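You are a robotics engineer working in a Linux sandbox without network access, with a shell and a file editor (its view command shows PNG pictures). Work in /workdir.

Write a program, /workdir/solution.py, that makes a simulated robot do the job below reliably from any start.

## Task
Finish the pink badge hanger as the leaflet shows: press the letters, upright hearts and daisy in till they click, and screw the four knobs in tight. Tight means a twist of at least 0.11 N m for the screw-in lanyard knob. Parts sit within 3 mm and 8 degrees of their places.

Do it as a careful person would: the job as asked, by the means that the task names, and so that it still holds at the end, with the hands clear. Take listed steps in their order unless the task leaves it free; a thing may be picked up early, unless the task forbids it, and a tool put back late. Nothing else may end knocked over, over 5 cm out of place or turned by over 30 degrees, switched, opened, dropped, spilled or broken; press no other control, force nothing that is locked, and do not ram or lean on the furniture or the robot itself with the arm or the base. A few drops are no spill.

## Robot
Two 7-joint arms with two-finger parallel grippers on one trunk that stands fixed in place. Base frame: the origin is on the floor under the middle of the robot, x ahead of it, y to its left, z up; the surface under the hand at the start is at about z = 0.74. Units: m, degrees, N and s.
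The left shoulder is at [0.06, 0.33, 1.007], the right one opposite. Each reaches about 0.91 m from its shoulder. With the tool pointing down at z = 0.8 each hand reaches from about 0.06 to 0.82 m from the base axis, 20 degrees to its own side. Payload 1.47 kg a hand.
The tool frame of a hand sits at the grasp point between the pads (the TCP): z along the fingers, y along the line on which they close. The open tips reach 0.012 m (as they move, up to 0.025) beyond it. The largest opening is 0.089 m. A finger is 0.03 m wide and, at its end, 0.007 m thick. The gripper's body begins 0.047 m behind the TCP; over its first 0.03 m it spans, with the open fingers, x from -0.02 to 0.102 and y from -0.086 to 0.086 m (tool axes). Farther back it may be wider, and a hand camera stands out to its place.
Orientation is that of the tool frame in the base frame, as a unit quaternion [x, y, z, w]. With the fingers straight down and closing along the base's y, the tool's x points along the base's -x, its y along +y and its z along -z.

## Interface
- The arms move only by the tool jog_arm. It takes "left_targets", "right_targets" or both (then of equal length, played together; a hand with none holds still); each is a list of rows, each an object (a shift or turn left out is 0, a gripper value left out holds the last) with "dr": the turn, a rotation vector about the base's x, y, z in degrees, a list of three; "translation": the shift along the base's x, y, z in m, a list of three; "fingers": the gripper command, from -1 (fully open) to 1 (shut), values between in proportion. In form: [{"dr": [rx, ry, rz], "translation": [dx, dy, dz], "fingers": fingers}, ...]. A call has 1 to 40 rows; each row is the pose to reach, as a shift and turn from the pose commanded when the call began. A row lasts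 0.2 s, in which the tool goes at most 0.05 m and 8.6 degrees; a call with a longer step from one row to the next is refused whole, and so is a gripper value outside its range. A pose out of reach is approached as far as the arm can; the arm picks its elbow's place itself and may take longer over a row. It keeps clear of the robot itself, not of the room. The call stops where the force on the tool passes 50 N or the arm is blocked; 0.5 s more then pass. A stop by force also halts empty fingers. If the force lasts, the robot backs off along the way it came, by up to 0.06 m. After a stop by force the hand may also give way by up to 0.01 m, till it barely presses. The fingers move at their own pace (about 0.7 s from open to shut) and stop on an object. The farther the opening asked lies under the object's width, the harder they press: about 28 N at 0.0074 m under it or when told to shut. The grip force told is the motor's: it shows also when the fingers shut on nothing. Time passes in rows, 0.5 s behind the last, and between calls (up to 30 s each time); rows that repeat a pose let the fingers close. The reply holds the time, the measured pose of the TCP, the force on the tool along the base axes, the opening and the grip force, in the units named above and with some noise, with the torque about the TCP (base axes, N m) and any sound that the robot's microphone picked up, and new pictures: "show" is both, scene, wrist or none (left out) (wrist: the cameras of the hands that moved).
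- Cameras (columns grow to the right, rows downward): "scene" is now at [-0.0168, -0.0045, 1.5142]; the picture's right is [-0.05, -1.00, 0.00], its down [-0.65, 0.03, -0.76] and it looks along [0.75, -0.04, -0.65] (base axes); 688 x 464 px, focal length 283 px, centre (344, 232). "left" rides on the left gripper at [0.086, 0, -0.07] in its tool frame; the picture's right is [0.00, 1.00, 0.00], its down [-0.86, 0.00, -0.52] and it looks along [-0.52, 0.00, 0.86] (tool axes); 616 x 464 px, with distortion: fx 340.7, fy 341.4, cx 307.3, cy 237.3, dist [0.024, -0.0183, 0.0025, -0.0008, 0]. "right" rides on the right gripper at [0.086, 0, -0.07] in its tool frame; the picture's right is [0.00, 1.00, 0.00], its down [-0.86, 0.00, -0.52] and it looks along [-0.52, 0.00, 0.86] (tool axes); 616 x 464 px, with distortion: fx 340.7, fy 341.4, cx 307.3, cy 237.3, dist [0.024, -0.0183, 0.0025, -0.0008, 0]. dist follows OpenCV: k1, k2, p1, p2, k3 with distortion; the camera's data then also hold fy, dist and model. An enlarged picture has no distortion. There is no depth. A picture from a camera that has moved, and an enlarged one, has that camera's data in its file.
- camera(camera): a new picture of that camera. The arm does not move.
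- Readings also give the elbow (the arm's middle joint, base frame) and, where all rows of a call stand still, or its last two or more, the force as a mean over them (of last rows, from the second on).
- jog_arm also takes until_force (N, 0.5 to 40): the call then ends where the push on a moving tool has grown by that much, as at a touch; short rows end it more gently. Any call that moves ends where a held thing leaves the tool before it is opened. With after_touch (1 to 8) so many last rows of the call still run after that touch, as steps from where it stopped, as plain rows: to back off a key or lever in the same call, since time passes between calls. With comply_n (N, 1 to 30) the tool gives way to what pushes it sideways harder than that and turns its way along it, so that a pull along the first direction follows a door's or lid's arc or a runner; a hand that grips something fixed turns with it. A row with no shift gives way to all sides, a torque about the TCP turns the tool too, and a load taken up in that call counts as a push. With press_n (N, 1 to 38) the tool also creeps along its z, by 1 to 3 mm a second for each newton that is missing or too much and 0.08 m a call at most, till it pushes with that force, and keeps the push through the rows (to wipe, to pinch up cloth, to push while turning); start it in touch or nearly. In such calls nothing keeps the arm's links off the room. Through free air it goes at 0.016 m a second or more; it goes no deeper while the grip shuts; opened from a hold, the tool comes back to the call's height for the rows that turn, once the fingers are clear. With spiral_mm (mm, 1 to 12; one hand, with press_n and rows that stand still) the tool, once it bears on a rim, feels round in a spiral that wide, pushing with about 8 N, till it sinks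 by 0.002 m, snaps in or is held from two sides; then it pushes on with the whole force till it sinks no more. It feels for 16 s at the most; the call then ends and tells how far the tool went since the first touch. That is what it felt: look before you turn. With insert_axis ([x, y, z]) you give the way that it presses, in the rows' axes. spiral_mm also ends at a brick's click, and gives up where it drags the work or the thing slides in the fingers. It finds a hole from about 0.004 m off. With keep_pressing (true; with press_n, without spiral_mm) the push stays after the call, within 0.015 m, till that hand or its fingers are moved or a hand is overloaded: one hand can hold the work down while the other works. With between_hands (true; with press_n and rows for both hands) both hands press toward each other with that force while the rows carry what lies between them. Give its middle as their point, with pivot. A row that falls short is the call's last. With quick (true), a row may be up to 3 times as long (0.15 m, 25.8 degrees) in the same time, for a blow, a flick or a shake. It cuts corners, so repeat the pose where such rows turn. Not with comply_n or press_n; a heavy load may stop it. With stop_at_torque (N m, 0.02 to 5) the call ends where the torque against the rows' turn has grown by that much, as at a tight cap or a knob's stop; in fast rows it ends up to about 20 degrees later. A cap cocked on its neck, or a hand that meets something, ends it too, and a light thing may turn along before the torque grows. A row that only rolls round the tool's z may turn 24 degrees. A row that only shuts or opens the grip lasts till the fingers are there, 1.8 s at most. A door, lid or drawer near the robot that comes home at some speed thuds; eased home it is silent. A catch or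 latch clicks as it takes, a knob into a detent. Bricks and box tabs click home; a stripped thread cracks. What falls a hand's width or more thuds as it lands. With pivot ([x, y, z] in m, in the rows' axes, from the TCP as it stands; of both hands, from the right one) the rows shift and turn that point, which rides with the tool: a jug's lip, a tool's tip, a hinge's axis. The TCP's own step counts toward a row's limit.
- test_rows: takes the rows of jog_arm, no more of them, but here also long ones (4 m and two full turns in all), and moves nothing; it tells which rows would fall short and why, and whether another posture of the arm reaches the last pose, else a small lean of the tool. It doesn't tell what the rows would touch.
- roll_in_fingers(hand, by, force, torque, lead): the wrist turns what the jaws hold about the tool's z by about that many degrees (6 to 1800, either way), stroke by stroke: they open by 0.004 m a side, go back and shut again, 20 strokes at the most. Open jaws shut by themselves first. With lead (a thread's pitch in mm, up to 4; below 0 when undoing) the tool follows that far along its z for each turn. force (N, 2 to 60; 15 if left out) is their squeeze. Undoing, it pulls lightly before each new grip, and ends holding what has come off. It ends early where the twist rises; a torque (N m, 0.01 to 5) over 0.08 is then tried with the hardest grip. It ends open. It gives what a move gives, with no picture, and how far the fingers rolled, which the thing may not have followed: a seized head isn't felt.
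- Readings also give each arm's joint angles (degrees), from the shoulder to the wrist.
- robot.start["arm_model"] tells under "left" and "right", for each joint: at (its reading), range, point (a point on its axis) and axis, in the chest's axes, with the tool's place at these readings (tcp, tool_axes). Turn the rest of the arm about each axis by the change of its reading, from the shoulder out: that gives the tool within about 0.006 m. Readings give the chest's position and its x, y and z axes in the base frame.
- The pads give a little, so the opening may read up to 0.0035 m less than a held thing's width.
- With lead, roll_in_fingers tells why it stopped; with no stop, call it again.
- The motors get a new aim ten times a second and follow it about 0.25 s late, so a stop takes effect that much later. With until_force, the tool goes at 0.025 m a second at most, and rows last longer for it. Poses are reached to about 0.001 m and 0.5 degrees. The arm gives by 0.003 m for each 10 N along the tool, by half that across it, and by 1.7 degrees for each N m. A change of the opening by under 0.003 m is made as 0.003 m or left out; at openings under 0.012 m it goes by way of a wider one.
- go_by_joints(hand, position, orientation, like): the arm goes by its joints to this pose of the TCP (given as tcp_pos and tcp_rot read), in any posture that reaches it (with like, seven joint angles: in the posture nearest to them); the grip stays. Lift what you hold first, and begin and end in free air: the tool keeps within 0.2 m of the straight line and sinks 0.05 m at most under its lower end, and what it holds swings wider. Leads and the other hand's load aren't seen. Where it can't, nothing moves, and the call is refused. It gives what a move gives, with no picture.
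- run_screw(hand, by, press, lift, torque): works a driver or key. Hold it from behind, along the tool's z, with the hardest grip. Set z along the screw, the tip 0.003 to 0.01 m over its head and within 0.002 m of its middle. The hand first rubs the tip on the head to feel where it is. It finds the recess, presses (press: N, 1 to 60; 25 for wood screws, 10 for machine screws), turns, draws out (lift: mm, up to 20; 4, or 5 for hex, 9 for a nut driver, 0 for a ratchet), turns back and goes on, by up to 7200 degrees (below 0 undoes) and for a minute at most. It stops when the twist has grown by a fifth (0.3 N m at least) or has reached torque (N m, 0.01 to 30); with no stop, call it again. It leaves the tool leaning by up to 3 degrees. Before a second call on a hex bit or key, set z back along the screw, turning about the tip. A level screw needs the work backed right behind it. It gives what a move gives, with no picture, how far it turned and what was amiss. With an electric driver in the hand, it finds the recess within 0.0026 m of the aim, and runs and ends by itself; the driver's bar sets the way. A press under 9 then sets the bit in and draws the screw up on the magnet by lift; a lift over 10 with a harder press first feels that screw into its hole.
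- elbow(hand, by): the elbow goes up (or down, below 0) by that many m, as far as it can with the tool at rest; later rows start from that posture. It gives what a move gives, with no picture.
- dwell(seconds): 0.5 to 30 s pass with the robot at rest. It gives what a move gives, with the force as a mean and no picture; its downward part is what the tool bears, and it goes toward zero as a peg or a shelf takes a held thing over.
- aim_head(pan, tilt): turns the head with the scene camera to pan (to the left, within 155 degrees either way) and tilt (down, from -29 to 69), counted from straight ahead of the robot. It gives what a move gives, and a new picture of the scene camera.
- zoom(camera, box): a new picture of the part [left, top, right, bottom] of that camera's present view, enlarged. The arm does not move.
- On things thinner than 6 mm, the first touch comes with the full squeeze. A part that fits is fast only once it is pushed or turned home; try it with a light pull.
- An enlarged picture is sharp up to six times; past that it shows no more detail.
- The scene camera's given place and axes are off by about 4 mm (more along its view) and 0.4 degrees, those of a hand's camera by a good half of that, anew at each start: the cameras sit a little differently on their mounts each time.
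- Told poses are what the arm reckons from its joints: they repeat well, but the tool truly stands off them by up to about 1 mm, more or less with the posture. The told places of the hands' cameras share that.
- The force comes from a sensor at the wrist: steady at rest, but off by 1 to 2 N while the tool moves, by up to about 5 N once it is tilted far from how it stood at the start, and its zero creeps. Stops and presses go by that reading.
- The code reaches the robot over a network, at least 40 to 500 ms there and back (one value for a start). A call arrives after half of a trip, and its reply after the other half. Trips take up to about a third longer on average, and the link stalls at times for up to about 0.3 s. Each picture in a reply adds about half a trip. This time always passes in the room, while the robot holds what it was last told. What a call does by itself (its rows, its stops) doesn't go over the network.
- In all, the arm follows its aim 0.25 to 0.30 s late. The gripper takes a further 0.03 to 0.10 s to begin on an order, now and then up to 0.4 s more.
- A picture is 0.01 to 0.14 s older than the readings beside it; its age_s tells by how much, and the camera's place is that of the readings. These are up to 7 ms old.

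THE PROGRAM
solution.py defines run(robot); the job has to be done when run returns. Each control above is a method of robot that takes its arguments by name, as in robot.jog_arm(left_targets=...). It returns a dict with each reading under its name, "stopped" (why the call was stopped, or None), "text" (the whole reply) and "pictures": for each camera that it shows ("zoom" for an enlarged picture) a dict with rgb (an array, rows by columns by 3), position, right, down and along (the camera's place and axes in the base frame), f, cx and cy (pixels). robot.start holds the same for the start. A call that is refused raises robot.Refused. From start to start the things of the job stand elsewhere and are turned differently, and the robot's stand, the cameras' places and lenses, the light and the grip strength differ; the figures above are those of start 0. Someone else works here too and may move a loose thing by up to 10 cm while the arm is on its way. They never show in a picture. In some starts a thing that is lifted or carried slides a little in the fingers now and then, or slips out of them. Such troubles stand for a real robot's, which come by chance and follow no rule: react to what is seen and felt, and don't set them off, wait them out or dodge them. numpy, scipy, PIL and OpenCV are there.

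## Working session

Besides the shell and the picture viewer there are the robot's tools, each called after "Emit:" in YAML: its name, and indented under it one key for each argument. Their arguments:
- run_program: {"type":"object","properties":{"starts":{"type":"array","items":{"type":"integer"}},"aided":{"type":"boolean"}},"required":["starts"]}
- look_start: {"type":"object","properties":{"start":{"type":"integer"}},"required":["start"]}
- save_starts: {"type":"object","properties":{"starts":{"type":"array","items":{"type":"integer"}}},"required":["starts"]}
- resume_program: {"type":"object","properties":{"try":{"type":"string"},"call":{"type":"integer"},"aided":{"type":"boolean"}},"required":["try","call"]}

Start 0 reads:
clock: 0.0
left_tcp_pos: [0.4479, 0.3438, 1.0395]
left_tcp_rot: [0.0, 1.0, 0.0, 0.0]
left_force: [0.0, 0.0, 0.0]
left_ft_torque: [0.0, 0.0, 0.0]
left_gripper_width: 0.0888
left_finger_force: 0.1
left_joint angles: [-35.7, -20.5, 28.7, 122.8, 9.9, 75.5, 168.9]
left_elbow: [0.027, 0.275, 1.2982]
right_tcp_pos: [0.4392, -0.1457, 1.0404]
right_tcp_rot: [0.0, 1.0, 0.0, 0.0]
right_force: [0.0, 0.0, 0.0]
right_ft_torque: [0.0, 0.0, 0.0]
right_gripper_width: 0.0888
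right_finger_force: 0.1
right_joint angles: [83.3, -18.5, -50.0, 116.3, -14.5, 76.3, -141.6]
right_elbow: [0.0931, -0.3948, 1.2959]
chest position: [0.0001, 0.0, 1.0069]
chest axes: [[1.0, -0.0002, 0.0], [0.0002, 1.0, 0.0], [0.0, 0.0, 1.0]]
head pan, tilt: [-3.0, 40.9]
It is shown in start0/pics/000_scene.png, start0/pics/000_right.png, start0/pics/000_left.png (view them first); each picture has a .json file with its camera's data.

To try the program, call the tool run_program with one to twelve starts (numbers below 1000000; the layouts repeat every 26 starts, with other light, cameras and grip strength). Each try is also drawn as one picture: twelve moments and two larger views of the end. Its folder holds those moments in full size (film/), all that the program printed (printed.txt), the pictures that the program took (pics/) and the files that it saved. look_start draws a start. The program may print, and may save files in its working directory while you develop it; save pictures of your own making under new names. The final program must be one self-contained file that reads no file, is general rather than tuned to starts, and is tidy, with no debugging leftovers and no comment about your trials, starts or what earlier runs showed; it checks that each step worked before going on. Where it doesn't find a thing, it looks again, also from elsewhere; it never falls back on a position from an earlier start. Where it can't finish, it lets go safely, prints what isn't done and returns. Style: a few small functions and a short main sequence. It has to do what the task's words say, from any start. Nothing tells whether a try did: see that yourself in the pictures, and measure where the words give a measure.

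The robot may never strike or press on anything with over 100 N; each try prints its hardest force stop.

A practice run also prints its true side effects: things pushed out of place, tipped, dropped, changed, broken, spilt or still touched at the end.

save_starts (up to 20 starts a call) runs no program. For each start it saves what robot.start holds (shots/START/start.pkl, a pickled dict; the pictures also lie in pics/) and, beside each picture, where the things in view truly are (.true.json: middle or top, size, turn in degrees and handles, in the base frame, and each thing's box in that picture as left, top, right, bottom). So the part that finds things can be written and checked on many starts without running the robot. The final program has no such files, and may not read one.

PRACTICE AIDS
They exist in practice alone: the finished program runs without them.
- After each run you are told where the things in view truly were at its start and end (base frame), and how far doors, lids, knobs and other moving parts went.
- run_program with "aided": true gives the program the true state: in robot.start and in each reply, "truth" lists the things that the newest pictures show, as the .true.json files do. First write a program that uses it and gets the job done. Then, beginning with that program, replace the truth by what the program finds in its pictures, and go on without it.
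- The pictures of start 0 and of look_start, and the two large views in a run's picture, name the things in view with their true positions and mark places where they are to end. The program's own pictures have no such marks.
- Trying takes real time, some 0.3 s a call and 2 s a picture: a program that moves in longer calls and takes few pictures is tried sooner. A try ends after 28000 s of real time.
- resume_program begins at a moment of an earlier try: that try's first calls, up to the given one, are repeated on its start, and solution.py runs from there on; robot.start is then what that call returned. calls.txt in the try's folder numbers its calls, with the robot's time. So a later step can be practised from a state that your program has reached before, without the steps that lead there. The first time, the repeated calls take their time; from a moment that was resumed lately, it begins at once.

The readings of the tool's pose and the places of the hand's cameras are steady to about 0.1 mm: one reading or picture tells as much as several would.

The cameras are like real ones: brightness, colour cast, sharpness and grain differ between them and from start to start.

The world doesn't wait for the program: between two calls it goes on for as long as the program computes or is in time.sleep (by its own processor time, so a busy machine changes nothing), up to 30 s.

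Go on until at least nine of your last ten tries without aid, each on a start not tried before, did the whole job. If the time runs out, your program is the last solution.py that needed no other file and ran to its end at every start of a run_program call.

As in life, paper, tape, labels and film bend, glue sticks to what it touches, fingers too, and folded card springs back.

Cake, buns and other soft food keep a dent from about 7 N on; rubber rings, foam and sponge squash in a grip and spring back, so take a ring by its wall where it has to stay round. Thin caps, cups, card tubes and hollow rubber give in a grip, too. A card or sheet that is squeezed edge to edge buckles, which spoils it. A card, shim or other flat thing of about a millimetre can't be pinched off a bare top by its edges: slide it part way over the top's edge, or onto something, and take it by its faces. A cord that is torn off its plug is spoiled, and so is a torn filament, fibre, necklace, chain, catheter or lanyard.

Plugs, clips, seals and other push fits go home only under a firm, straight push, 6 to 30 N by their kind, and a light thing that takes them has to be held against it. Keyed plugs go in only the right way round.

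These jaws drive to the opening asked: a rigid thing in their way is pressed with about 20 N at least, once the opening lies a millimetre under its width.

```bash
cd /workdir; ls -laR . | head -50; cat start0/pics/*.json; nproc; free -g; python3 -c "import cv2, scipy, numpy; print(cv2.__version__, scipy.__version__, numpy.__version__)"
```

```text
.:
total 16
drwxr-xr-x  4 agent agent 4096 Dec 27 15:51 .
drwxr-xr-x 22 root  root  4096 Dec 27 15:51 ..
drwxr-xr-x  2 agent agent 4096 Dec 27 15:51 pics
drwxr-xr-x  3 agent agent 4096 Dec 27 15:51 start0

./pics:
total 8
drwxr-xr-x 2 agent agent 4096 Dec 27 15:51 .
drwxr-xr-x 4 agent agent 4096 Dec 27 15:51 ..

./start0:
total 12
drwxr-xr-x 3 agent agent 4096 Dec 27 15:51 .
drwxr-xr-x 4 agent agent 4096 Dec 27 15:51 ..
drwxr-xr-x 2 agent agent 4096 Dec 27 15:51 pics

./start0/pics:
total 1348
drwxr-xr-x 2 agent agent   4096 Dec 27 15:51 .
drwxr-xr-x 3 agent agent   4096 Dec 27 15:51 ..
-rw-r--r-- 1 agent agent    273 Jan  1  1970 000_left.json
-rw-r--r-- 1 agent agent 444023 Jan  1  1970 000_left.png
-rw-r--r-- 1 agent agent    271 Jan  1  1970 000_right.json
-rw-r--r-- 1 agent agent 427507 Jan  1  1970 000_right.png
-rw-r--r-- 1 agent agent    201 Jan  1  1970 000_scene.json
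-rw-r--r-- 1 agent agent 479880 Jan  1  1970 000_scene.png
{"position": [0.3618, 0.3441, 1.1099], "right": [0.0003, 1.0, 0.0012], "down": [0.8555, -0.0008, 0.5179], "along": [0.5179, 0.0009, -0.8555], "f": 340.7, "cx": 307.3, "cy": 237.3, "fy": 341.4, "dist": [0.024, -0.0183, 0.0025, -0.0008, 0], "model": "radial", "age_s": 0.032}{"position": [0.3541, -0.1459, 1.1111], "right": [0.0006, 1.0, 0.0003], "down": [0.8558, -0.0007, 0.5174], "along": [0.5174, 0.0, -0.8558], "f": 340.7, "cx": 307.3, "cy": 237.3, "fy": 341.4, "dist": [0.024, -0.0183, 0.0025, -0.0008, 0], "model": "radial", "age_s": 0.017}{"position": [-0.0168, -0.0045, 1.5142], "right": [-0.0532, -0.9986, 0.0], "down": [-0.6539, 0.0349, -0.7558], "along": [0.7547, -0.0402, -0.6548], "f": 283.0, "cx": 344.0, "cy": 232.0, "age_s": 0.046}2
               total        used        free      shared  buff/cache   available
Mem:               3           0           3           0           0           3
Swap:              0           0           0
4.12.0 1.16.1 2.3.5
```

View /workdir/start0/pics/000_scene.png

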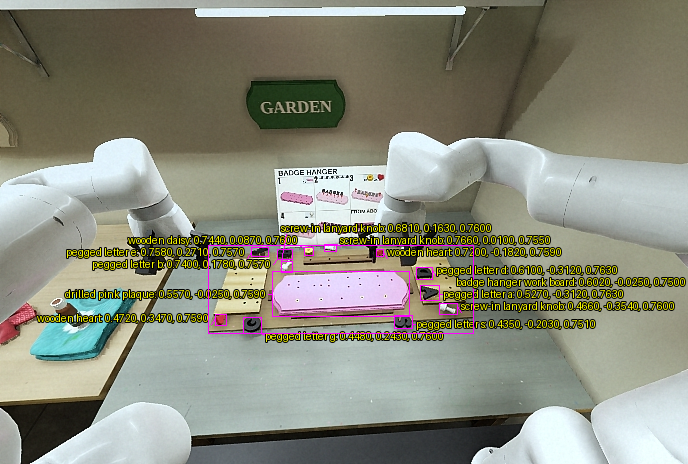

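View /workdir/start0/pics/000_right.png

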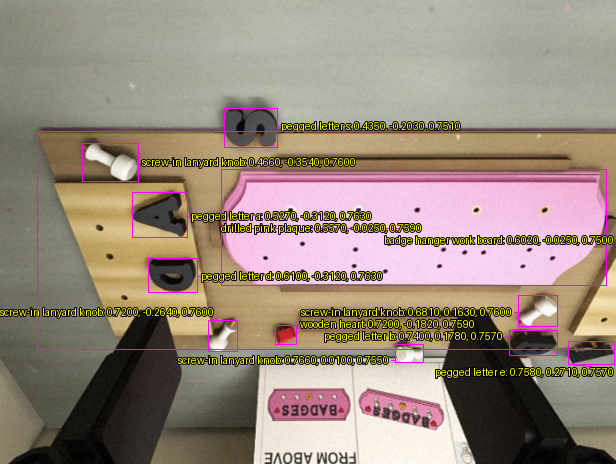

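View /workdir/start0/pics/000_left.png

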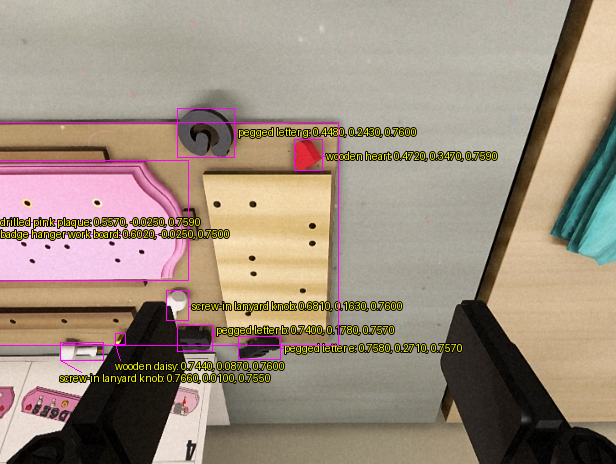

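Emit:
save_starts:
  starts: [0,1,2,3,4,5,6,7,8,9,10,11,12,13,14,15,16,17,18,19]

```text
shots/0: start.pkl, pics/000_scene.true.json, pics/000_right.true.json, pics/000_left.true.json
shots/1: start.pkl, pics/000_scene.true.json, pics/000_right.true.json, pics/000_left.true.json
shots/2: start.pkl, pics/000_scene.true.json, pics/000_right.true.json, pics/000_left.true.json
shots/3: start.pkl, pics/000_scene.true.json, pics/000_right.true.json, pics/000_left.true.json
shots/4: start.pkl, pics/000_scene.true.json, pics/000_right.true.json, pics/000_left.true.json
shots/5: start.pkl, pics/000_scene.true.json, pics/000_right.true.json, pics/000_left.true.json
shots/6: start.pkl, pics/000_scene.true.json, pics/000_right.true.json, pics/000_left.true.json
shots/7: start.pkl, pics/000_scene.true.json, pics/000_right.true.json, pics/000_left.true.json
shots/8: start.pkl, pics/000_scene.true.json, pics/000_right.true.json, pics/000_left.true.json
shots/9: start.pkl, pics/000_scene.true.json, pics/000_right.true.json, pics/000_left.true.json
shots/10: start.pkl, pics/000_scene.true.json, pics/000_right.true.json, pics/000_left.true.json
shots/11: start.pkl, pics/000_scene.true.json, pics/000_right.true.json, pics/000_left.true.json
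shots/12: start.pkl, pics/000_scene.true.json, pics/000_right.true.json, pics/000_left.true.json
shots/13: start.pkl, pics/000_scene.true.json, pics/000_right.true.json, pics/000_left.true.json
shots/14: start.pkl, pics/000_scene.true.json, pics/000_right.true.json, pics/000_left.true.json
shots/15: start.pkl, pics/000_scene.true.json, pics/000_right.true.json, pics/000_left.true.json
shots/16: start.pkl, pics/000_scene.true.json, pics/000_right.true.json, pics/000_left.true.json
shots/17: start.pkl, pics/000_scene.true.json, pics/000_right.true.json, pics/000_left.true.json
shots/18: start.pkl, pics/000_scene.true.json, pics/000_right.true.json, pics/000_left.true.json
shots/19: start.pkl, pics/000_scene.true.json, pics/000_right.true.json, pics/000_left.true.json
```

Emit:
look_start:
  start: 1

```text
clock: 0.0
left_tcp_pos: [0.5134, 0.4165, 1.0583]
left_tcp_rot: [0.0, 1.0, 0.0, 0.001]
left_force: [0.0, 0.0, 0.0]
left_ft_torque: [0.0, 0.0, 0.0]
left_gripper_width: 0.0888
left_finger_force: 0.3
left_joint angles: [-90.9, -14.7, 71.9, 105.7, 14.2, 79.2, 157.7]
left_elbow: [0.1111, 0.2718, 1.2949]
right_tcp_pos: [0.3869, -0.0605, 1.0751]
right_tcp_rot: [0.0, 1.0, 0.0, 0.0]
right_force: [0.0, 0.0, 0.0]
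right_ft_torque: [0.0, 0.0, 0.0]
right_gripper_width: 0.0888
right_finger_force: 0.1
right_joint angles: [35.1, -10.8, 3.9, 110.7, 0.8, 80.1, -141.2]
right_elbow: [0.055, -0.3289, 1.3049]
chest position: [-0.0001, 0.0001, 1.007]
chest axes: [[1.0, -0.0002, 0.0], [0.0002, 1.0, 0.0], [0.0, 0.0, 1.0]]
head pan, tilt: [-2.6, 51.6]
pictures: runs/002_start1/pics/000_scene.png, runs/002_start1/pics/000_right.png, runs/002_start1/pics/000_left.png
```

```bash
cd /workdir; ls shots/0 shots/0/pics; python3 -c "
import json
d=json.load(open('shots/0/pics/000_scene.true.json'))
print(json.dumps(d)[:6000])
import pickle
s=pickle.load(open('shots/0/start.pkl','rb'))
for k,v in s.items():
    if k!='pictures': print(k, v)
for k,v in s['pictures'].items(): print(k, {a:(b if a!='rgb' else b.shape) for a,b in v.items()})
"
```

```text
shots/0:
pics
start.pkl

shots/0/pics:
000_left.json
000_left.png
000_left.true.json
000_right.json
000_right.png
000_right.true.json
000_scene.json
000_scene.png
000_scene.true.json
{"time_s": 0.0, "things": [{"name": "pegged letter b", "centre": [0.74, 0.178, 0.757], "size": [0.041, 0.052, 0.022], "yaw": -4.0, "tilt": 17, "foot_top_z": [0.74, 0.773], "box": [277, 249, 292, 259]}, {"name": "pegged letter a", "centre": [0.527, -0.312, 0.763], "size": [0.05, 0.051, 0.022], "yaw": 180.0, "tilt": 0, "foot_top_z": [0.752, 0.774], "box": [420, 285, 439, 300]}, {"name": "pegged letter d", "centre": [0.61, -0.312, 0.763], "size": [0.042, 0.052, 0.022], "yaw": 0.0, "tilt": 0, "foot_top_z": [0.752, 0.774], "box": [416, 267, 432, 279]}, {"name": "pegged letter g", "centre": [0.448, 0.243, 0.76], "size": [0.044, 0.051, 0.022], "yaw": -16.0, "tilt": 0, "foot_top_z": [0.749, 0.771], "box": [243, 317, 261, 333]}, {"name": "pegged letter e", "centre": [0.758, 0.271, 0.757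], "size": [0.041, 0.052, 0.022], "yaw": 55.0, "tilt": 34, "foot_top_z": [0.731, 0.783], "box": [251, 247, 268, 256]}, {"name": "pegged letter s", "centre": [0.435, -0.203, 0.751], "size": [0.034, 0.05, 0.022], "yaw": 177.0, "tilt": 0, "foot_top_z": [0.74, 0.762], "box": [394, 315, 412, 328]}, {"name": "wooden heart", "centre": [0.472, 0.347, 0.759], "size": [0.03, 0.026, 0.022], "yaw": 176.0, "tilt": 40, "foot_top_z": [0.742, 0.776], "box": [215, 314, 226, 325]}, {"name": "wooden heart", "centre": [0.72, -0.182, 0.759], "size": [0.03, 0.026, 0.022], "yaw": -57.0, "tilt": 40, "foot_top_z": [0.742, 0.776], "box": [376, 249, 383, 256]}, {"name": "wooden daisy", "centre": [0.744, 0.087, 0.76], "size": [0.031, 0.031, 0.022], "yaw": -134.0, "tilt": 0, "foot_top_z": [0.749, 0.772], "box": [304, 247, 313, 255]}, {"name": "screw-in lanyard knob", "centre": [0.681, 0.163, 0.76], "size": [0.025, 0.025, 0.052], "yaw": -34.0, "tilt": 83, "foot_top_z": [0.744, 0.776], "box": [281, 261, 292, 272]}, {"name": "screw-in lanyard knob", "centre": [0.72, -0.264, 0.76], "size": [0.025, 0.025, 0.052], "yaw": 84.0, "tilt": 83, "foot_top_z": [0.742, 0.777]}, {"name": "screw-in lanyard knob", "centre": [0.766, 0.01, 0.755], "size": [0.025, 0.025, 0.052], "yaw": -9.0, "tilt": 65, "foot_top_z": [0.728, 0.782], "box": [324, 244, 336, 251]}, {"name": "screw-in lanyard knob", "centre": [0.466, -0.354, 0.76], "size": [0.025, 0.025, 0.052], "yaw": -114.0, "tilt": 83, "foot_top_z": [0.744, 0.776], "box": [439, 303, 457, 314]}, {"name": "drilled pink plaque", "centre": [0.557, -0.025, 0.759], "size": [0.449, 0.154, 0.019], "yaw": -90.0, "tilt": 0, "foot_top_z": [0.749, 0.768], "box": [272, 271, 409, 316]}, {"name": "badge hanger work board", "centre": [0.602, -0.025, 0.75], "size": [0.8, 0.32, 0.021], "yaw":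 -90.0, "tilt": 0, "foot_top_z": [0.74, 0.761], "box": [208, 245, 473, 333]}]}
stopped None
text clock: 0.0
left_tcp_pos: [0.4479, 0.3438, 1.0395]
left_tcp_rot: [0.0, 1.0, 0.0, 0.0]
left_force: [0.0, 0.0, 0.0]
left_ft_torque: [0.0, 0.0, 0.0]
left_gripper_width: 0.0888
left_finger_force: 0.1
left_joint angles: [-35.7, -20.5, 28.7, 122.8, 9.9, 75.5, 168.9]
left_elbow: [0.027, 0.275, 1.2982]
right_tcp_pos: [0.4392, -0.1457, 1.0404]
right_tcp_rot: [0.0, 1.0, 0.0, 0.0]
right_force: [0.0, 0.0, 0.0]
right_ft_torque: [0.0, 0.0, 0.0]
right_gripper_width: 0.0888
right_finger_force: 0.1
right_joint angles: [83.3, -18.5, -50.0, 116.3, -14.5, 76.3, -141.6]
right_elbow: [0.0931, -0.3948, 1.2959]
chest position: [0.0001, 0.0, 1.0069]
chest axes: [[1.0, -0.0002, 0.0], [0.0002, 1.0, 0.0], [0.0, 0.0, 1.0]]
head pan, tilt: [-3.0, 40.9]
clock 0.0
left_tcp_pos [0.4479, 0.3438, 1.0395]
left_tcp_rot [0.0, 1.0, 0.0, 0.0]
left_force [0.0, 0.0, 0.0]
left_ft_torque [0.0, 0.0, 0.0]
left_gripper_width 0.0888
left_finger_force 0.1
left_joint angles [-35.7, -20.5, 28.7, 122.8, 9.9, 75.5, 168.9]
left_elbow [0.027, 0.275, 1.2982]
right_tcp_pos [0.4392, -0.1457, 1.0404]
right_tcp_rot [0.0, 1.0, 0.0, 0.0]
right_force [0.0, 0.0, 0.0]
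right_ft_torque [0.0, 0.0, 0.0]
right_gripper_width 0.0888
right_finger_force 0.1
right_joint angles [83.3, -18.5, -50.0, 116.3, -14.5, 76.3, -141.6]
right_elbow [0.0931, -0.3948, 1.2959]
chest position [0.0001, 0.0, 1.0069]
chest axes [[1.0, -0.0002, 0.0], [0.0002, 1.0, 0.0], [0.0, 0.0, 1.0]]
head pan, tilt [-3.0, 40.9]
arm_model {'left': {'at': [-35.69, -20.48, 28.66, 122.81, 9.95, 75.53, 168.92], 'range': [[-175.0, 175.0], [-116.0, 118.0], [-175.0, 175.0], [-3.0, 181.0], [-175.0, 175.0], [-95.0, 178.0], [-175.0, 175.0]], 'point': [[0.06, 0.33, 0.0], [0.06, 0.33, 0.0], [-0.0233, 0.2702, 0.2745], [0.0265, 0.2749, 0.2906], [0.3732, 0.3292, 0.2791], [0.3732, 0.3292, 0.2791], [0.4478, 0.3438, 0.1821]], 'axis': [[0.0, 0.0, -1.0], [-0.5834, 0.8122, 0.0], [0.2842, 0.2041, -0.9368], [-0.147, 0.9748, 0.1678], [-0.9503, -0.1862, 0.2495], [-0.1922, 0.9814, 0.0005], [-0.0003, -0.0006, 1.0]], 'slides': [False, False, False, False, False, False, False], 'tcp': [0.4479, 0.3439, 0.0323], 'tool_axes': [[-1.0, 0.0, -0.0003], [0.0, 1.0, 0.0006], [0.0003, 0.0006, -1.0]]}, 'right': {'at': [83.33, -18.48, -49.96, 116.26, -14.48, 76.33, -141.61], 'range': [[-175.0, 175.0], [-116.0, 118.0], [-175.0, 175.0], [-3.0, 181.0], [-175.0, 175.0], [-95.0, 178.0], [-175.0, 175.0]], 'point': [[0.06, -0.33, 0.0], [0.06, -0.33, 0.0], [0.0492, -0.4222, 0.2779], [0.0928, -0.3951, 0.2886], [0.3797, -0.1927, 0.2804], [0.3797, -0.1927, 0.2804], [0.4393, -0.1456, 0.1834]], 'axis': [[0.0, 0.0, 1.0], [-0.9932, 0.1162, 0.0], [-0.0368, -0.3148, 0.9484], [-0.5546, 0.796, 0.2427], [0.7618, 0.603, -0.2368], [-0.6206, 0.7841, -0.0002], [-0.0002, -0.0004, -1.0]], 'slides': [False, False, False, False, False, False, False], 'tcp': [0.4393, -0.1457, 0.0336], 'tool_axes': [[-1.0, 0.0004, 0.0002], [0.0004, 1.0, -0.0004], [-0.0002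, -0.0004, -1.0]]}}
scene {'position': array([-0.0168, -0.0045,  1.5142]), 'right': array([-0.0532, -0.9986,  0.    ]), 'down': array([-0.6539,  0.0349, -0.7558]), 'along': array([ 0.7547, -0.0402, -0.6548]), 'f': 283.0, 'cx': 344.0, 'cy': 232.0, 'age_s': 0.046, 'rgb': (464, 688, 3)}
right {'position': array([ 0.3541, -0.1459,  1.1111]), 'right': array([6.e-04, 1.e+00, 3.e-04]), 'down': array([ 8.558e-01, -7.000e-04,  5.174e-01]), 'along': array([ 0.5174,  0.    , -0.8558]), 'f': 340.7, 'cx': 307.3, 'cy': 237.3, 'fy': 341.4, 'dist': array([ 0.024 , -0.0183,  0.0025, -0.0008,  0.    ]), 'model': 'radial', 'age_s': 0.017, 'rgb': (464, 616, 3)}
left {'position': array([0.3618, 0.3441, 1.1099]), 'right': array([3.0e-04, 1.0e+00, 1.2e-03]), 'down': array([ 8.555e-01, -8.000e-04,  5.179e-01]), 'along': array([ 0.5179,  0.0009, -0.8555]), 'f': 340.7, 'cx': 307.3, 'cy': 237.3, 'fy': 341.4, 'dist': array([ 0.024 , -0.0183,  0.0025, -0.0008,  0.    ]), 'model': 'radial', 'age_s': 0.032, 'rgb': (464, 616, 3)}
```

View /workdir/runs/002_start1/pics/000_scene.png

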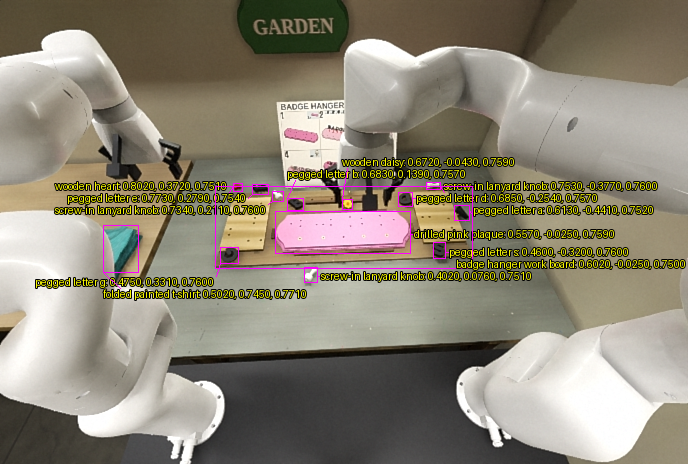

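View /workdir/runs/002_start1/pics/000_right.png

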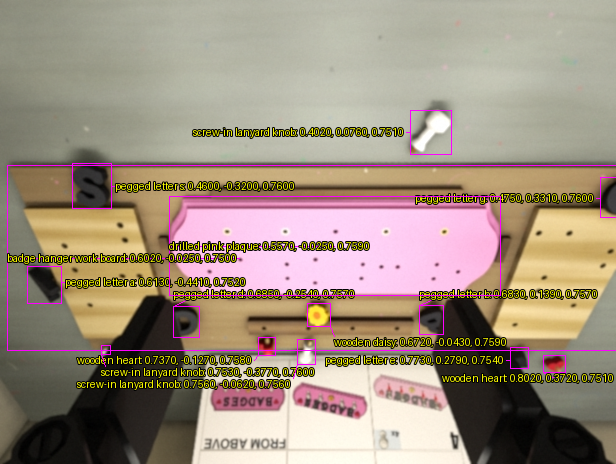

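Emit:
save_starts:
  starts: [20,21,22,23,24,25,26,27,28,52]

```text
shots/20: start.pkl, pics/000_scene.true.json, pics/000_right.true.json, pics/000_left.true.json
shots/21: start.pkl, pics/000_scene.true.json, pics/000_right.true.json, pics/000_left.true.json
shots/22: start.pkl, pics/000_scene.true.json, pics/000_right.true.json, pics/000_left.true.json
shots/23: start.pkl, pics/000_scene.true.json, pics/000_right.true.json, pics/000_left.true.json
shots/24: start.pkl, pics/000_scene.true.json, pics/000_right.true.json, pics/000_left.true.json
shots/25: start.pkl, pics/000_scene.true.json, pics/000_right.true.json, pics/000_left.true.json
shots/26: start.pkl, pics/000_scene.true.json, pics/000_right.true.json, pics/000_left.true.json
shots/27: start.pkl, pics/000_scene.true.json, pics/000_right.true.json, pics/000_left.true.json
shots/28: start.pkl, pics/000_scene.true.json, pics/000_right.true.json, pics/000_left.true.json
shots/52: start.pkl, pics/000_scene.true.json, pics/000_right.true.json, pics/000_left.true.json
```

```bash
cd /workdir; cat > tab.py <<'E'
import json,glob,sys,pickle
for s in map(int,sys.argv[1:]):
    seen={}
    for c in ('scene','left','right'):
        for t in json.load(open(f'shots/{s}/pics/000_{c}.true.json'))['things']:
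            seen[(t['name'],tuple(t['centre']))]=t
    st=pickle.load(open(f'shots/{s}/start.pkl','rb'))
    print('== start',s,len(seen), st['left_tcp_pos'],st['right_tcp_pos'],st['chest position'],st['head pan, tilt'])
    for k in sorted(seen):
        t=seen[k]
        print('  %-26s'%t['name'],t['centre'],'yaw',t.get('yaw'),'tilt',t.get('tilt'),t['foot_top_z'], t['size'] if s==0 or 'board' in t['name'] or 'plaque' in t['name'] else '')
E
python3 tab.py 0 1 2 3 4 5 6 7 8 9
```

```text
== start 0 15 [0.4479, 0.3438, 1.0395] [0.4392, -0.1457, 1.0404] [0.0001, 0.0, 1.0069] [-3.0, 40.9]
  badge hanger work board    [0.602, -0.025, 0.75] yaw -90.0 tilt 0 [0.74, 0.761] [0.8, 0.32, 0.021]
  drilled pink plaque        [0.557, -0.025, 0.759] yaw -90.0 tilt 0 [0.749, 0.768] [0.449, 0.154, 0.019]
  pegged letter a            [0.527, -0.312, 0.763] yaw 180.0 tilt 0 [0.752, 0.774] [0.05, 0.051, 0.022]
  pegged letter b            [0.74, 0.178, 0.757] yaw -4.0 tilt 17 [0.74, 0.773] [0.041, 0.052, 0.022]
  pegged letter d            [0.61, -0.312, 0.763] yaw 0.0 tilt 0 [0.752, 0.774] [0.042, 0.052, 0.022]
  pegged letter e            [0.758, 0.271, 0.757] yaw 55.0 tilt 34 [0.731, 0.783] [0.041, 0.052, 0.022]
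  pegged letter g            [0.448, 0.243, 0.76] yaw -16.0 tilt 0 [0.749, 0.771] [0.044, 0.051, 0.022]
  pegged letter s            [0.435, -0.203, 0.751] yaw 177.0 tilt 0 [0.74, 0.762] [0.034, 0.05, 0.022]
  screw-in lanyard knob      [0.466, -0.354, 0.76] yaw -114.0 tilt 83 [0.744, 0.776] [0.025, 0.025, 0.052]
  screw-in lanyard knob      [0.681, 0.163, 0.76] yaw -34.0 tilt 83 [0.744, 0.776] [0.025, 0.025, 0.052]
  screw-in lanyard knob      [0.72, -0.264, 0.76] yaw 84.0 tilt 83 [0.742, 0.777] [0.025, 0.025, 0.052]
  screw-in lanyard knob      [0.766, 0.01, 0.755] yaw -9.0 tilt 65 [0.728, 0.782] [0.025, 0.025, 0.052]
  wooden daisy               [0.744, 0.087, 0.76] yaw -134.0 tilt 0 [0.749, 0.772] [0.031, 0.031, 0.022]
  wooden heart               [0.472, 0.347, 0.759] yaw 176.0 tilt 40 [0.742, 0.776] [0.03, 0.026, 0.022]
  wooden heart               [0.72, -0.182, 0.759] yaw -57.0 tilt 40 [0.742, 0.776] [0.03, 0.026, 0.022]
== start 1 16 [0.5134, 0.4165, 1.0583] [0.3869, -0.0605, 1.0751] [-0.0001, 0.0001, 1.007] [-2.6, 51.6]
  badge hanger work board    [0.602, -0.025, 0.75] yaw -90.0 tilt 0 [0.74, 0.761] [0.8, 0.32, 0.021]
  drilled pink plaque        [0.557, -0.025, 0.759] yaw -90.0 tilt 0 [0.749, 0.768] [0.449, 0.154, 0.019]
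  folded painted t-shirt     [0.502, 0.745, 0.771] yaw -89.0 tilt 0 [0.758, 0.783] 
  pegged letter a            [0.613, -0.441, 0.752] yaw 144.0 tilt 32 [0.724, 0.78] 
  pegged letter b            [0.683, 0.139, 0.757] yaw -46.0 tilt 17 [0.74, 0.773] 
  pegged letter d            [0.685, -0.254, 0.757] yaw 88.0 tilt 16 [0.74, 0.773] 
  pegged letter e            [0.773, 0.279, 0.754] yaw 33.0 tilt 24 [0.731, 0.777] 
  pegged letter g            [0.475, 0.331, 0.76] yaw 32.0 tilt 25 [0.74, 0.78] 
  pegged letter s            [0.46, -0.32, 0.76] yaw 77.0 tilt 0 [0.749, 0.771] 
  screw-in lanyard knob      [0.402, 0.076, 0.751] yaw 56.0 tilt 83 [0.732, 0.77] 
  screw-in lanyard knob      [0.734, 0.211, 0.76] yaw -39.0 tilt 83 [0.741, 0.779] 
  screw-in lanyard knob      [0.753, -0.377, 0.76] yaw -56.0 tilt 83 [0.744, 0.776] 
  screw-in lanyard knob      [0.756, -0.062, 0.756] yaw 65.0 tilt 99 [0.734, 0.777] 
  wooden daisy               [0.672, -0.043, 0.759] yaw -37.0 tilt 34 [0.74, 0.779] 
  wooden heart               [0.737, -0.127, 0.758] yaw 92.0 tilt 90 [0.738, 0.778] 
  wooden heart               [0.802, 0.372, 0.751] yaw -69.0 tilt 180 [0.74, 0.762] 
== start 2 15 [0.432, 0.1658, 1.0192] [0.4209, -0.1936, 1.0143] [0.0001, 0.0, 1.0069] [-13.8, 54.0]
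  badge hanger work board    [0.602, -0.125, 0.75] yaw -90.0 tilt 0 [0.74, 0.761] [0.8, 0.32, 0.021]
  drilled pink plaque        [0.557, -0.125, 0.759] yaw -90.0 tilt 0 [0.749, 0.768] [0.449, 0.154, 0.019]
  pegged letter a            [0.741, -0.497, 0.759] yaw 39.0 tilt 12 [0.742, 0.775] 
  pegged letter b            [0.44, 0.127, 0.753] yaw -109.0 tilt 25 [0.729, 0.777] 
  pegged letter d            [0.428, -0.145, 0.752] yaw -97.0 tilt 27 [0.727, 0.777] 
  pegged letter e            [0.767, 0.222, 0.754] yaw -59.0 tilt 24 [0.731, 0.777] 
  pegged letter g            [0.46, 0.229, 0.76] yaw 47.0 tilt 0 [0.749, 0.771] 
  pegged letter s            [0.456, -0.461, 0.756] yaw -105.0 tilt 14 [0.738, 0.773] 
  screw-in lanyard knob      [0.372, -0.045, 0.751] yaw 115.0 tilt 83 [0.731, 0.771] 
  screw-in lanyard knob      [0.688, 0.028, 0.76] yaw 112.0 tilt 83 [0.741, 0.779] 
  screw-in lanyard knob      [0.708, -0.352, 0.76] yaw -94.0 tilt 83 [0.74, 0.78] 
  screw-in lanyard knob      [0.731, -0.077, 0.76] yaw -104.0 tilt 83 [0.744, 0.776] 
  wooden daisy               [0.749, -0.137, 0.76] yaw 158.0 tilt 0 [0.749, 0.772] 
  wooden heart               [0.45, -0.002, 0.759] yaw -97.0 tilt 40 [0.742, 0.776] 
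  wooden heart               [0.784, -0.378, 0.753] yaw -95.0 tilt 90 [0.74, 0.766] 
== start 3 16 [0.4318, 0.3143, 1.0535] [0.4474, -0.1181, 1.0515] [0.0, -0.0001, 1.0071] [-5.1, 51.3]
  badge hanger work board    [0.602, -0.075, 0.75] yaw -90.0 tilt 0 [0.74, 0.761] [0.8, 0.32, 0.021]
  drilled pink plaque        [0.557, -0.075, 0.759] yaw -90.0 tilt 0 [0.749, 0.768] [0.449, 0.154, 0.019]
  fabric paint               [0.474, 0.69, 0.831] yaw -90.0 tilt 0 [0.782, 0.881] 
  pegged letter a            [0.729, -0.506, 0.754] yaw 180.0 tilt 90 [0.721, 0.787] 
  pegged letter b            [0.737, 0.304, 0.762] yaw -141.0 tilt 5 [0.748, 0.775] 
  pegged letter d            [0.707, -0.26, 0.757] yaw 58.0 tilt 16 [0.74, 0.773] 
  pegged letter e            [0.608, 0.33, 0.757] yaw -150.0 tilt 26 [0.734, 0.78] 
  pegged letter g            [0.454, 0.221, 0.756] yaw 65.0 tilt 16 [0.735, 0.776] 
  pegged letter s            [0.483, -0.482, 0.755] yaw -140.0 tilt 36 [0.731, 0.778] 
  screw-in lanyard knob      [0.704, 0.076, 0.76] yaw -108.0 tilt 83 [0.741, 0.779] 
  screw-in lanyard knob      [0.742, -0.038, 0.76] yaw 28.0 tilt 83 [0.743, 0.777] 
  screw-in lanyard knob      [0.748, 0.112, 0.76] yaw 132.0 tilt 83 [0.744, 0.776] 
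  screw-in lanyard knob      [0.756, 0.025, 0.756] yaw 59.0 tilt 99 [0.737, 0.774] 
  wooden daisy               [0.76, 0.216, 0.76] yaw 104.0 tilt 0 [0.749, 0.772] 
  wooden heart               [0.465, -0.417, 0.762] yaw 105.0 tilt 90 [0.749, 0.775] 
  wooden heart               [0.661, 0.02, 0.759] yaw 82.0 tilt 34 [0.74, 0.779] 
== start 4 15 [0.4543, 0.2816, 1.0399] [0.4541, -0.0898, 1.0017] [0.0, -0.0001, 1.007] [-8.6, 51.3]
  badge hanger work board    [0.602, -0.075, 0.75] yaw -90.0 tilt 0 [0.74, 0.761] [0.8, 0.32, 0.021]
  drilled pink plaque        [0.557, -0.075, 0.759] yaw -90.0 tilt 0 [0.749, 0.768] [0.449, 0.154, 0.019]
  pegged letter a            [0.702, -0.282, 0.758] yaw 30.0 tilt 16 [0.74, 0.776] 
  pegged letter b            [0.479, 0.337, 0.753] yaw 170.0 tilt 26 [0.729, 0.776] 
  pegged letter d            [0.46, -0.401, 0.757] yaw 113.0 tilt 16 [0.74, 0.773] 
  pegged letter e            [0.43, 0.126, 0.753] yaw 128.0 tilt 27 [0.731, 0.776] 
  pegged letter g            [0.47, 0.215, 0.76] yaw -140.0 tilt 24 [0.741, 0.779] 
  pegged letter s            [0.476, -0.487, 0.755] yaw -161.0 tilt 35 [0.731, 0.778] 
  screw-in lanyard knob      [0.665, 0.037, 0.76] yaw -46.0 tilt 83 [0.741, 0.779] 
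  screw-in lanyard knob      [0.672, -0.117, 0.76] yaw -166.0 tilt 84 [0.74, 0.78] 
  screw-in lanyard knob      [0.684, 0.142, 0.76] yaw 85.0 tilt 83 [0.74, 0.78] 
  screw-in lanyard knob      [0.77, -0.359, 0.755] yaw 18.0 tilt 65 [0.733, 0.778] 
  wooden daisy               [0.669, -0.057, 0.759] yaw -164.0 tilt 34 [0.74, 0.779] 
  wooden heart               [0.686, -0.507, 0.751] yaw -53.0 tilt 180 [0.74, 0.762] 
  wooden heart               [0.785, 0.181, 0.753] yaw -146.0 tilt 90 [0.74, 0.766] 
== start 5 15 [0.413, 0.2096, 1.0633] [0.3856, -0.0698, 1.0793] [-0.0, -0.0001, 1.0071] [-2.2, 51.1]
  badge hanger work board    [0.602, -0.025, 0.75] yaw -90.0 tilt 0 [0.74, 0.761] [0.8, 0.32, 0.021]
  drilled pink plaque        [0.557, -0.025, 0.759] yaw -90.0 tilt 0 [0.749, 0.768] [0.449, 0.154, 0.019]
  pegged letter a            [0.427, -0.311, 0.754] yaw 79.0 tilt 90 [0.721, 0.787] 
  pegged letter b            [0.729, 0.235, 0.762] yaw -174.0 tilt 8 [0.748, 0.776] 
  pegged letter d            [0.709, -0.174, 0.757] yaw -95.0 tilt 17 [0.739, 0.775] 
  pegged letter e            [0.567, 0.339, 0.763] yaw -90.0 tilt 0 [0.752, 0.774] 
  pegged letter g            [0.452, 0.256, 0.756] yaw -125.0 tilt 19 [0.734, 0.777] 
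  pegged letter s            [0.55, -0.463, 0.751] yaw -38.0 tilt 180 [0.74, 0.762] 
  screw-in lanyard knob      [0.442, 0.058, 0.756] yaw 140.0 tilt 98 [0.737, 0.774] 
  screw-in lanyard knob      [0.681, -0.261, 0.76] yaw 68.0 tilt 83 [0.742, 0.778] 
  screw-in lanyard knob      [0.743, -0.003, 0.76] yaw 151.0 tilt 83 [0.74, 0.78] 
  screw-in lanyard knob      [0.744, 0.144, 0.76] yaw 62.0 tilt 83 [0.741, 0.779] 
  wooden daisy               [0.744, 0.32, 0.76] yaw 112.0 tilt 0 [0.749, 0.772] 
  wooden heart               [0.618, -0.439, 0.749] yaw -8.0 tilt 90 [0.729, 0.769] 
  wooden heart               [0.68, 0.137, 0.759] yaw 16.0 tilt 40 [0.742, 0.776] 
== start 6 16 [0.4399, 0.6787, 1.0152] [0.4338, -0.1607, 1.0649] [0.0001, -0.0, 1.0069] [-7.0, 51.5]
  fabric paint               [0.474, 0.64, 0.831] yaw -90.0 tilt 0 [0.782, 0.881] 
  folded painted t-shirt     [0.494, 0.637, 0.75] yaw -91.0 tilt 0 [0.738, 0.762] 
  folded painted t-shirt     [0.502, 0.645, 0.771] yaw -89.0 tilt 0 [0.758, 0.783] 
  pegged letter a            [0.449, -0.428, 0.758] yaw 38.0 tilt 19 [0.739, 0.776] 
  pegged letter b            [0.68, 0.284, 0.756] yaw -78.0 tilt 25 [0.736, 0.777] 
  pegged letter d            [0.61, -0.412, 0.763] yaw 0.0 tilt 0 [0.752, 0.774] 
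  pegged letter e            [0.768, 0.247, 0.754] yaw 70.0 tilt 24 [0.731, 0.777] 
  pegged letter g            [0.766, 0.152, 0.755] yaw -91.0 tilt 20 [0.734, 0.777] 
  pegged letter s            [0.749, -0.42, 0.756] yaw 107.0 tilt 16 [0.737, 0.775] 
  screw-in lanyard knob      [0.431, -0.201, 0.755] yaw -134.0 tilt 65 [0.733, 0.778] 
  screw-in lanyard knob      [0.708, 0.091, 0.76] yaw -148.0 tilt 83 [0.742, 0.778] 
  screw-in lanyard knob      [0.725, 0.017, 0.76] yaw 57.0 tilt 83 [0.742, 0.777] 
  screw-in lanyard knob      [0.748, -0.337, 0.76] yaw -59.0 tilt 83 [0.744, 0.776] 
  wooden daisy               [0.692, 0.162, 0.763] yaw -90.0 tilt 0 [0.752, 0.774] 
  wooden heart               [0.47, 0.179, 0.759] yaw 106.0 tilt 40 [0.742, 0.776] 
  wooden heart               [0.686, -0.323, 0.759] yaw 109.0 tilt 40 [0.742, 0.776] 
== start 7 16 [0.4389, 0.1473, 1.002] [0.3631, -0.1463, 1.0836] [-0.0001, 0.0, 1.0071] [-11.2, 53.5]
  badge hanger work board    [0.602, -0.225, 0.75] yaw -90.0 tilt 0 [0.74, 0.761] [0.8, 0.32, 0.021]
  drilled pink plaque        [0.557, -0.225, 0.759] yaw -90.0 tilt 0 [0.749, 0.768] [0.449, 0.154, 0.019]
  fabric paint               [0.474, 0.54, 0.831] yaw -90.0 tilt 0 [0.782, 0.881] 
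  pegged letter a            [0.452, -0.555, 0.758] yaw 148.0 tilt 16 [0.74, 0.776] 
  pegged letter b            [0.749, 0.141, 0.757] yaw -59.0 tilt 20 [0.738, 0.777] 
  pegged letter d            [0.711, -0.361, 0.762] yaw 51.0 tilt 7 [0.747, 0.777] 
  pegged letter e            [0.496, 0.191, 0.755] yaw -2.0 tilt 27 [0.731, 0.778] 
  pegged letter g            [0.695, -0.047, 0.76] yaw 70.0 tilt 0 [0.749, 0.771] 
  pegged letter s            [0.741, -0.634, 0.754] yaw -32.0 tilt 38 [0.73, 0.778] 
  screw-in lanyard knob      [0.356, -0.358, 0.751] yaw 150.0 tilt 83 [0.73, 0.772] 
  screw-in lanyard knob      [0.367, -0.087, 0.751] yaw -24.0 tilt 83 [0.73, 0.772] 
  screw-in lanyard knob      [0.431, 0.056, 0.755] yaw -147.0 tilt 65 [0.733, 0.778] 
  screw-in lanyard knob      [0.668, -0.259, 0.76] yaw 5.0 tilt 83 [0.742, 0.777] 
  wooden daisy               [0.681, 0.016, 0.759] yaw 9.0 tilt 34 [0.74, 0.779] 
  wooden heart               [0.598, 0.187, 0.75] yaw 55.0 tilt 40 [0.733, 0.767] 
  wooden heart               [0.754, -0.559, 0.759] yaw 70.0 tilt 40 [0.742, 0.776] 
== start 8 15 [0.4316, 0.1676, 1.0481] [0.4438, -0.1298, 0.997] [0.0, 0.0001, 1.0071] [-8.6, 51.1]
  badge hanger work board    [0.602, -0.125, 0.75] yaw -90.0 tilt 0 [0.74, 0.761] [0.8, 0.32, 0.021]
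  drilled pink plaque        [0.557, -0.125, 0.759] yaw -90.0 tilt 0 [0.749, 0.768] [0.449, 0.154, 0.019]
  pegged letter a            [0.527, -0.412, 0.763] yaw 180.0 tilt 0 [0.752, 0.774] 
  pegged letter b            [0.74, 0.286, 0.751] yaw -102.0 tilt 0 [0.74, 0.762] 
  pegged letter d            [0.737, -0.351, 0.757] yaw -37.0 tilt 16 [0.74, 0.773] 
  pegged letter e            [0.519, 0.281, 0.757] yaw -139.0 tilt 24 [0.734, 0.779] 
  pegged letter g            [0.527, 0.162, 0.763] yaw 0.0 tilt 0 [0.752, 0.774] 
  pegged letter s            [0.539, -0.543, 0.757] yaw -179.0 tilt 90 [0.739, 0.774] 
  screw-in lanyard knob      [0.416, -0.217, 0.751] yaw 147.0 tilt 83 [0.732, 0.77] 
  screw-in lanyard knob      [0.472, -0.406, 0.76] yaw 19.0 tilt 83 [0.744, 0.776] 
  screw-in lanyard knob      [0.728, 0.074, 0.76] yaw 97.0 tilt 83 [0.74, 0.78] 
  screw-in lanyard knob      [0.746, -0.056, 0.76] yaw 117.0 tilt 83 [0.74, 0.78] 
  wooden daisy               [0.676, 0.038, 0.76] yaw -31.0 tilt 0 [0.749, 0.772] 
  wooden heart               [0.652, 0.237, 0.763] yaw -90.0 tilt 0 [0.752, 0.774] 
  wooden heart               [0.707, -0.273, 0.757] yaw 47.0 tilt 50 [0.735, 0.78] 
== start 9 15 [0.4429, 0.1346, 1.0441] [0.3672, -0.1362, 1.0945] [0.0001, 0.0002, 1.0071] [-11.6, 53.8]
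  badge hanger work board    [0.602, -0.225, 0.75] yaw -90.0 tilt 0 [0.74, 0.761] [0.8, 0.32, 0.021]
  drilled pink plaque        [0.557, -0.225, 0.759] yaw -90.0 tilt 0 [0.749, 0.768] [0.449, 0.154, 0.019]
  pegged letter a            [0.737, -0.602, 0.758] yaw 156.0 tilt 16 [0.74, 0.776] 
  pegged letter b            [0.745, 0.154, 0.761] yaw -100.0 tilt 23 [0.738, 0.784] 
  pegged letter d            [0.437, -0.416, 0.752] yaw -124.0 tilt 27 [0.727, 0.777] 
  pegged letter e            [0.734, 0.04, 0.762] yaw -107.0 tilt 7 [0.748, 0.776] 
  pegged letter g            [0.455, 0.035, 0.756] yaw -89.0 tilt 13 [0.739, 0.772] 
  pegged letter s            [0.549, -0.663, 0.751] yaw 46.0 tilt 180 [0.74, 0.762] 
  screw-in lanyard knob      [0.341, -0.175, 0.751] yaw -170.0 tilt 83 [0.731, 0.772] 
  screw-in lanyard knob      [0.659, -0.257, 0.76] yaw 176.0 tilt 84 [0.74, 0.78] 
  screw-in lanyard knob      [0.676, 0.008, 0.76] yaw -92.0 tilt 83 [0.742, 0.777] 
  screw-in lanyard knob      [0.7, -0.456, 0.76] yaw 143.0 tilt 83 [0.742, 0.778] 
  wooden daisy               [0.499, 0.186, 0.751] yaw 4.0 tilt 0 [0.74, 0.763] 
  wooden heart               [0.571, 0.182, 0.751] yaw -156.0 tilt 98 [0.729, 0.772] 
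  wooden heart               [0.672, -0.466, 0.758] yaw 154.0 tilt 90 [0.738, 0.778] 
```

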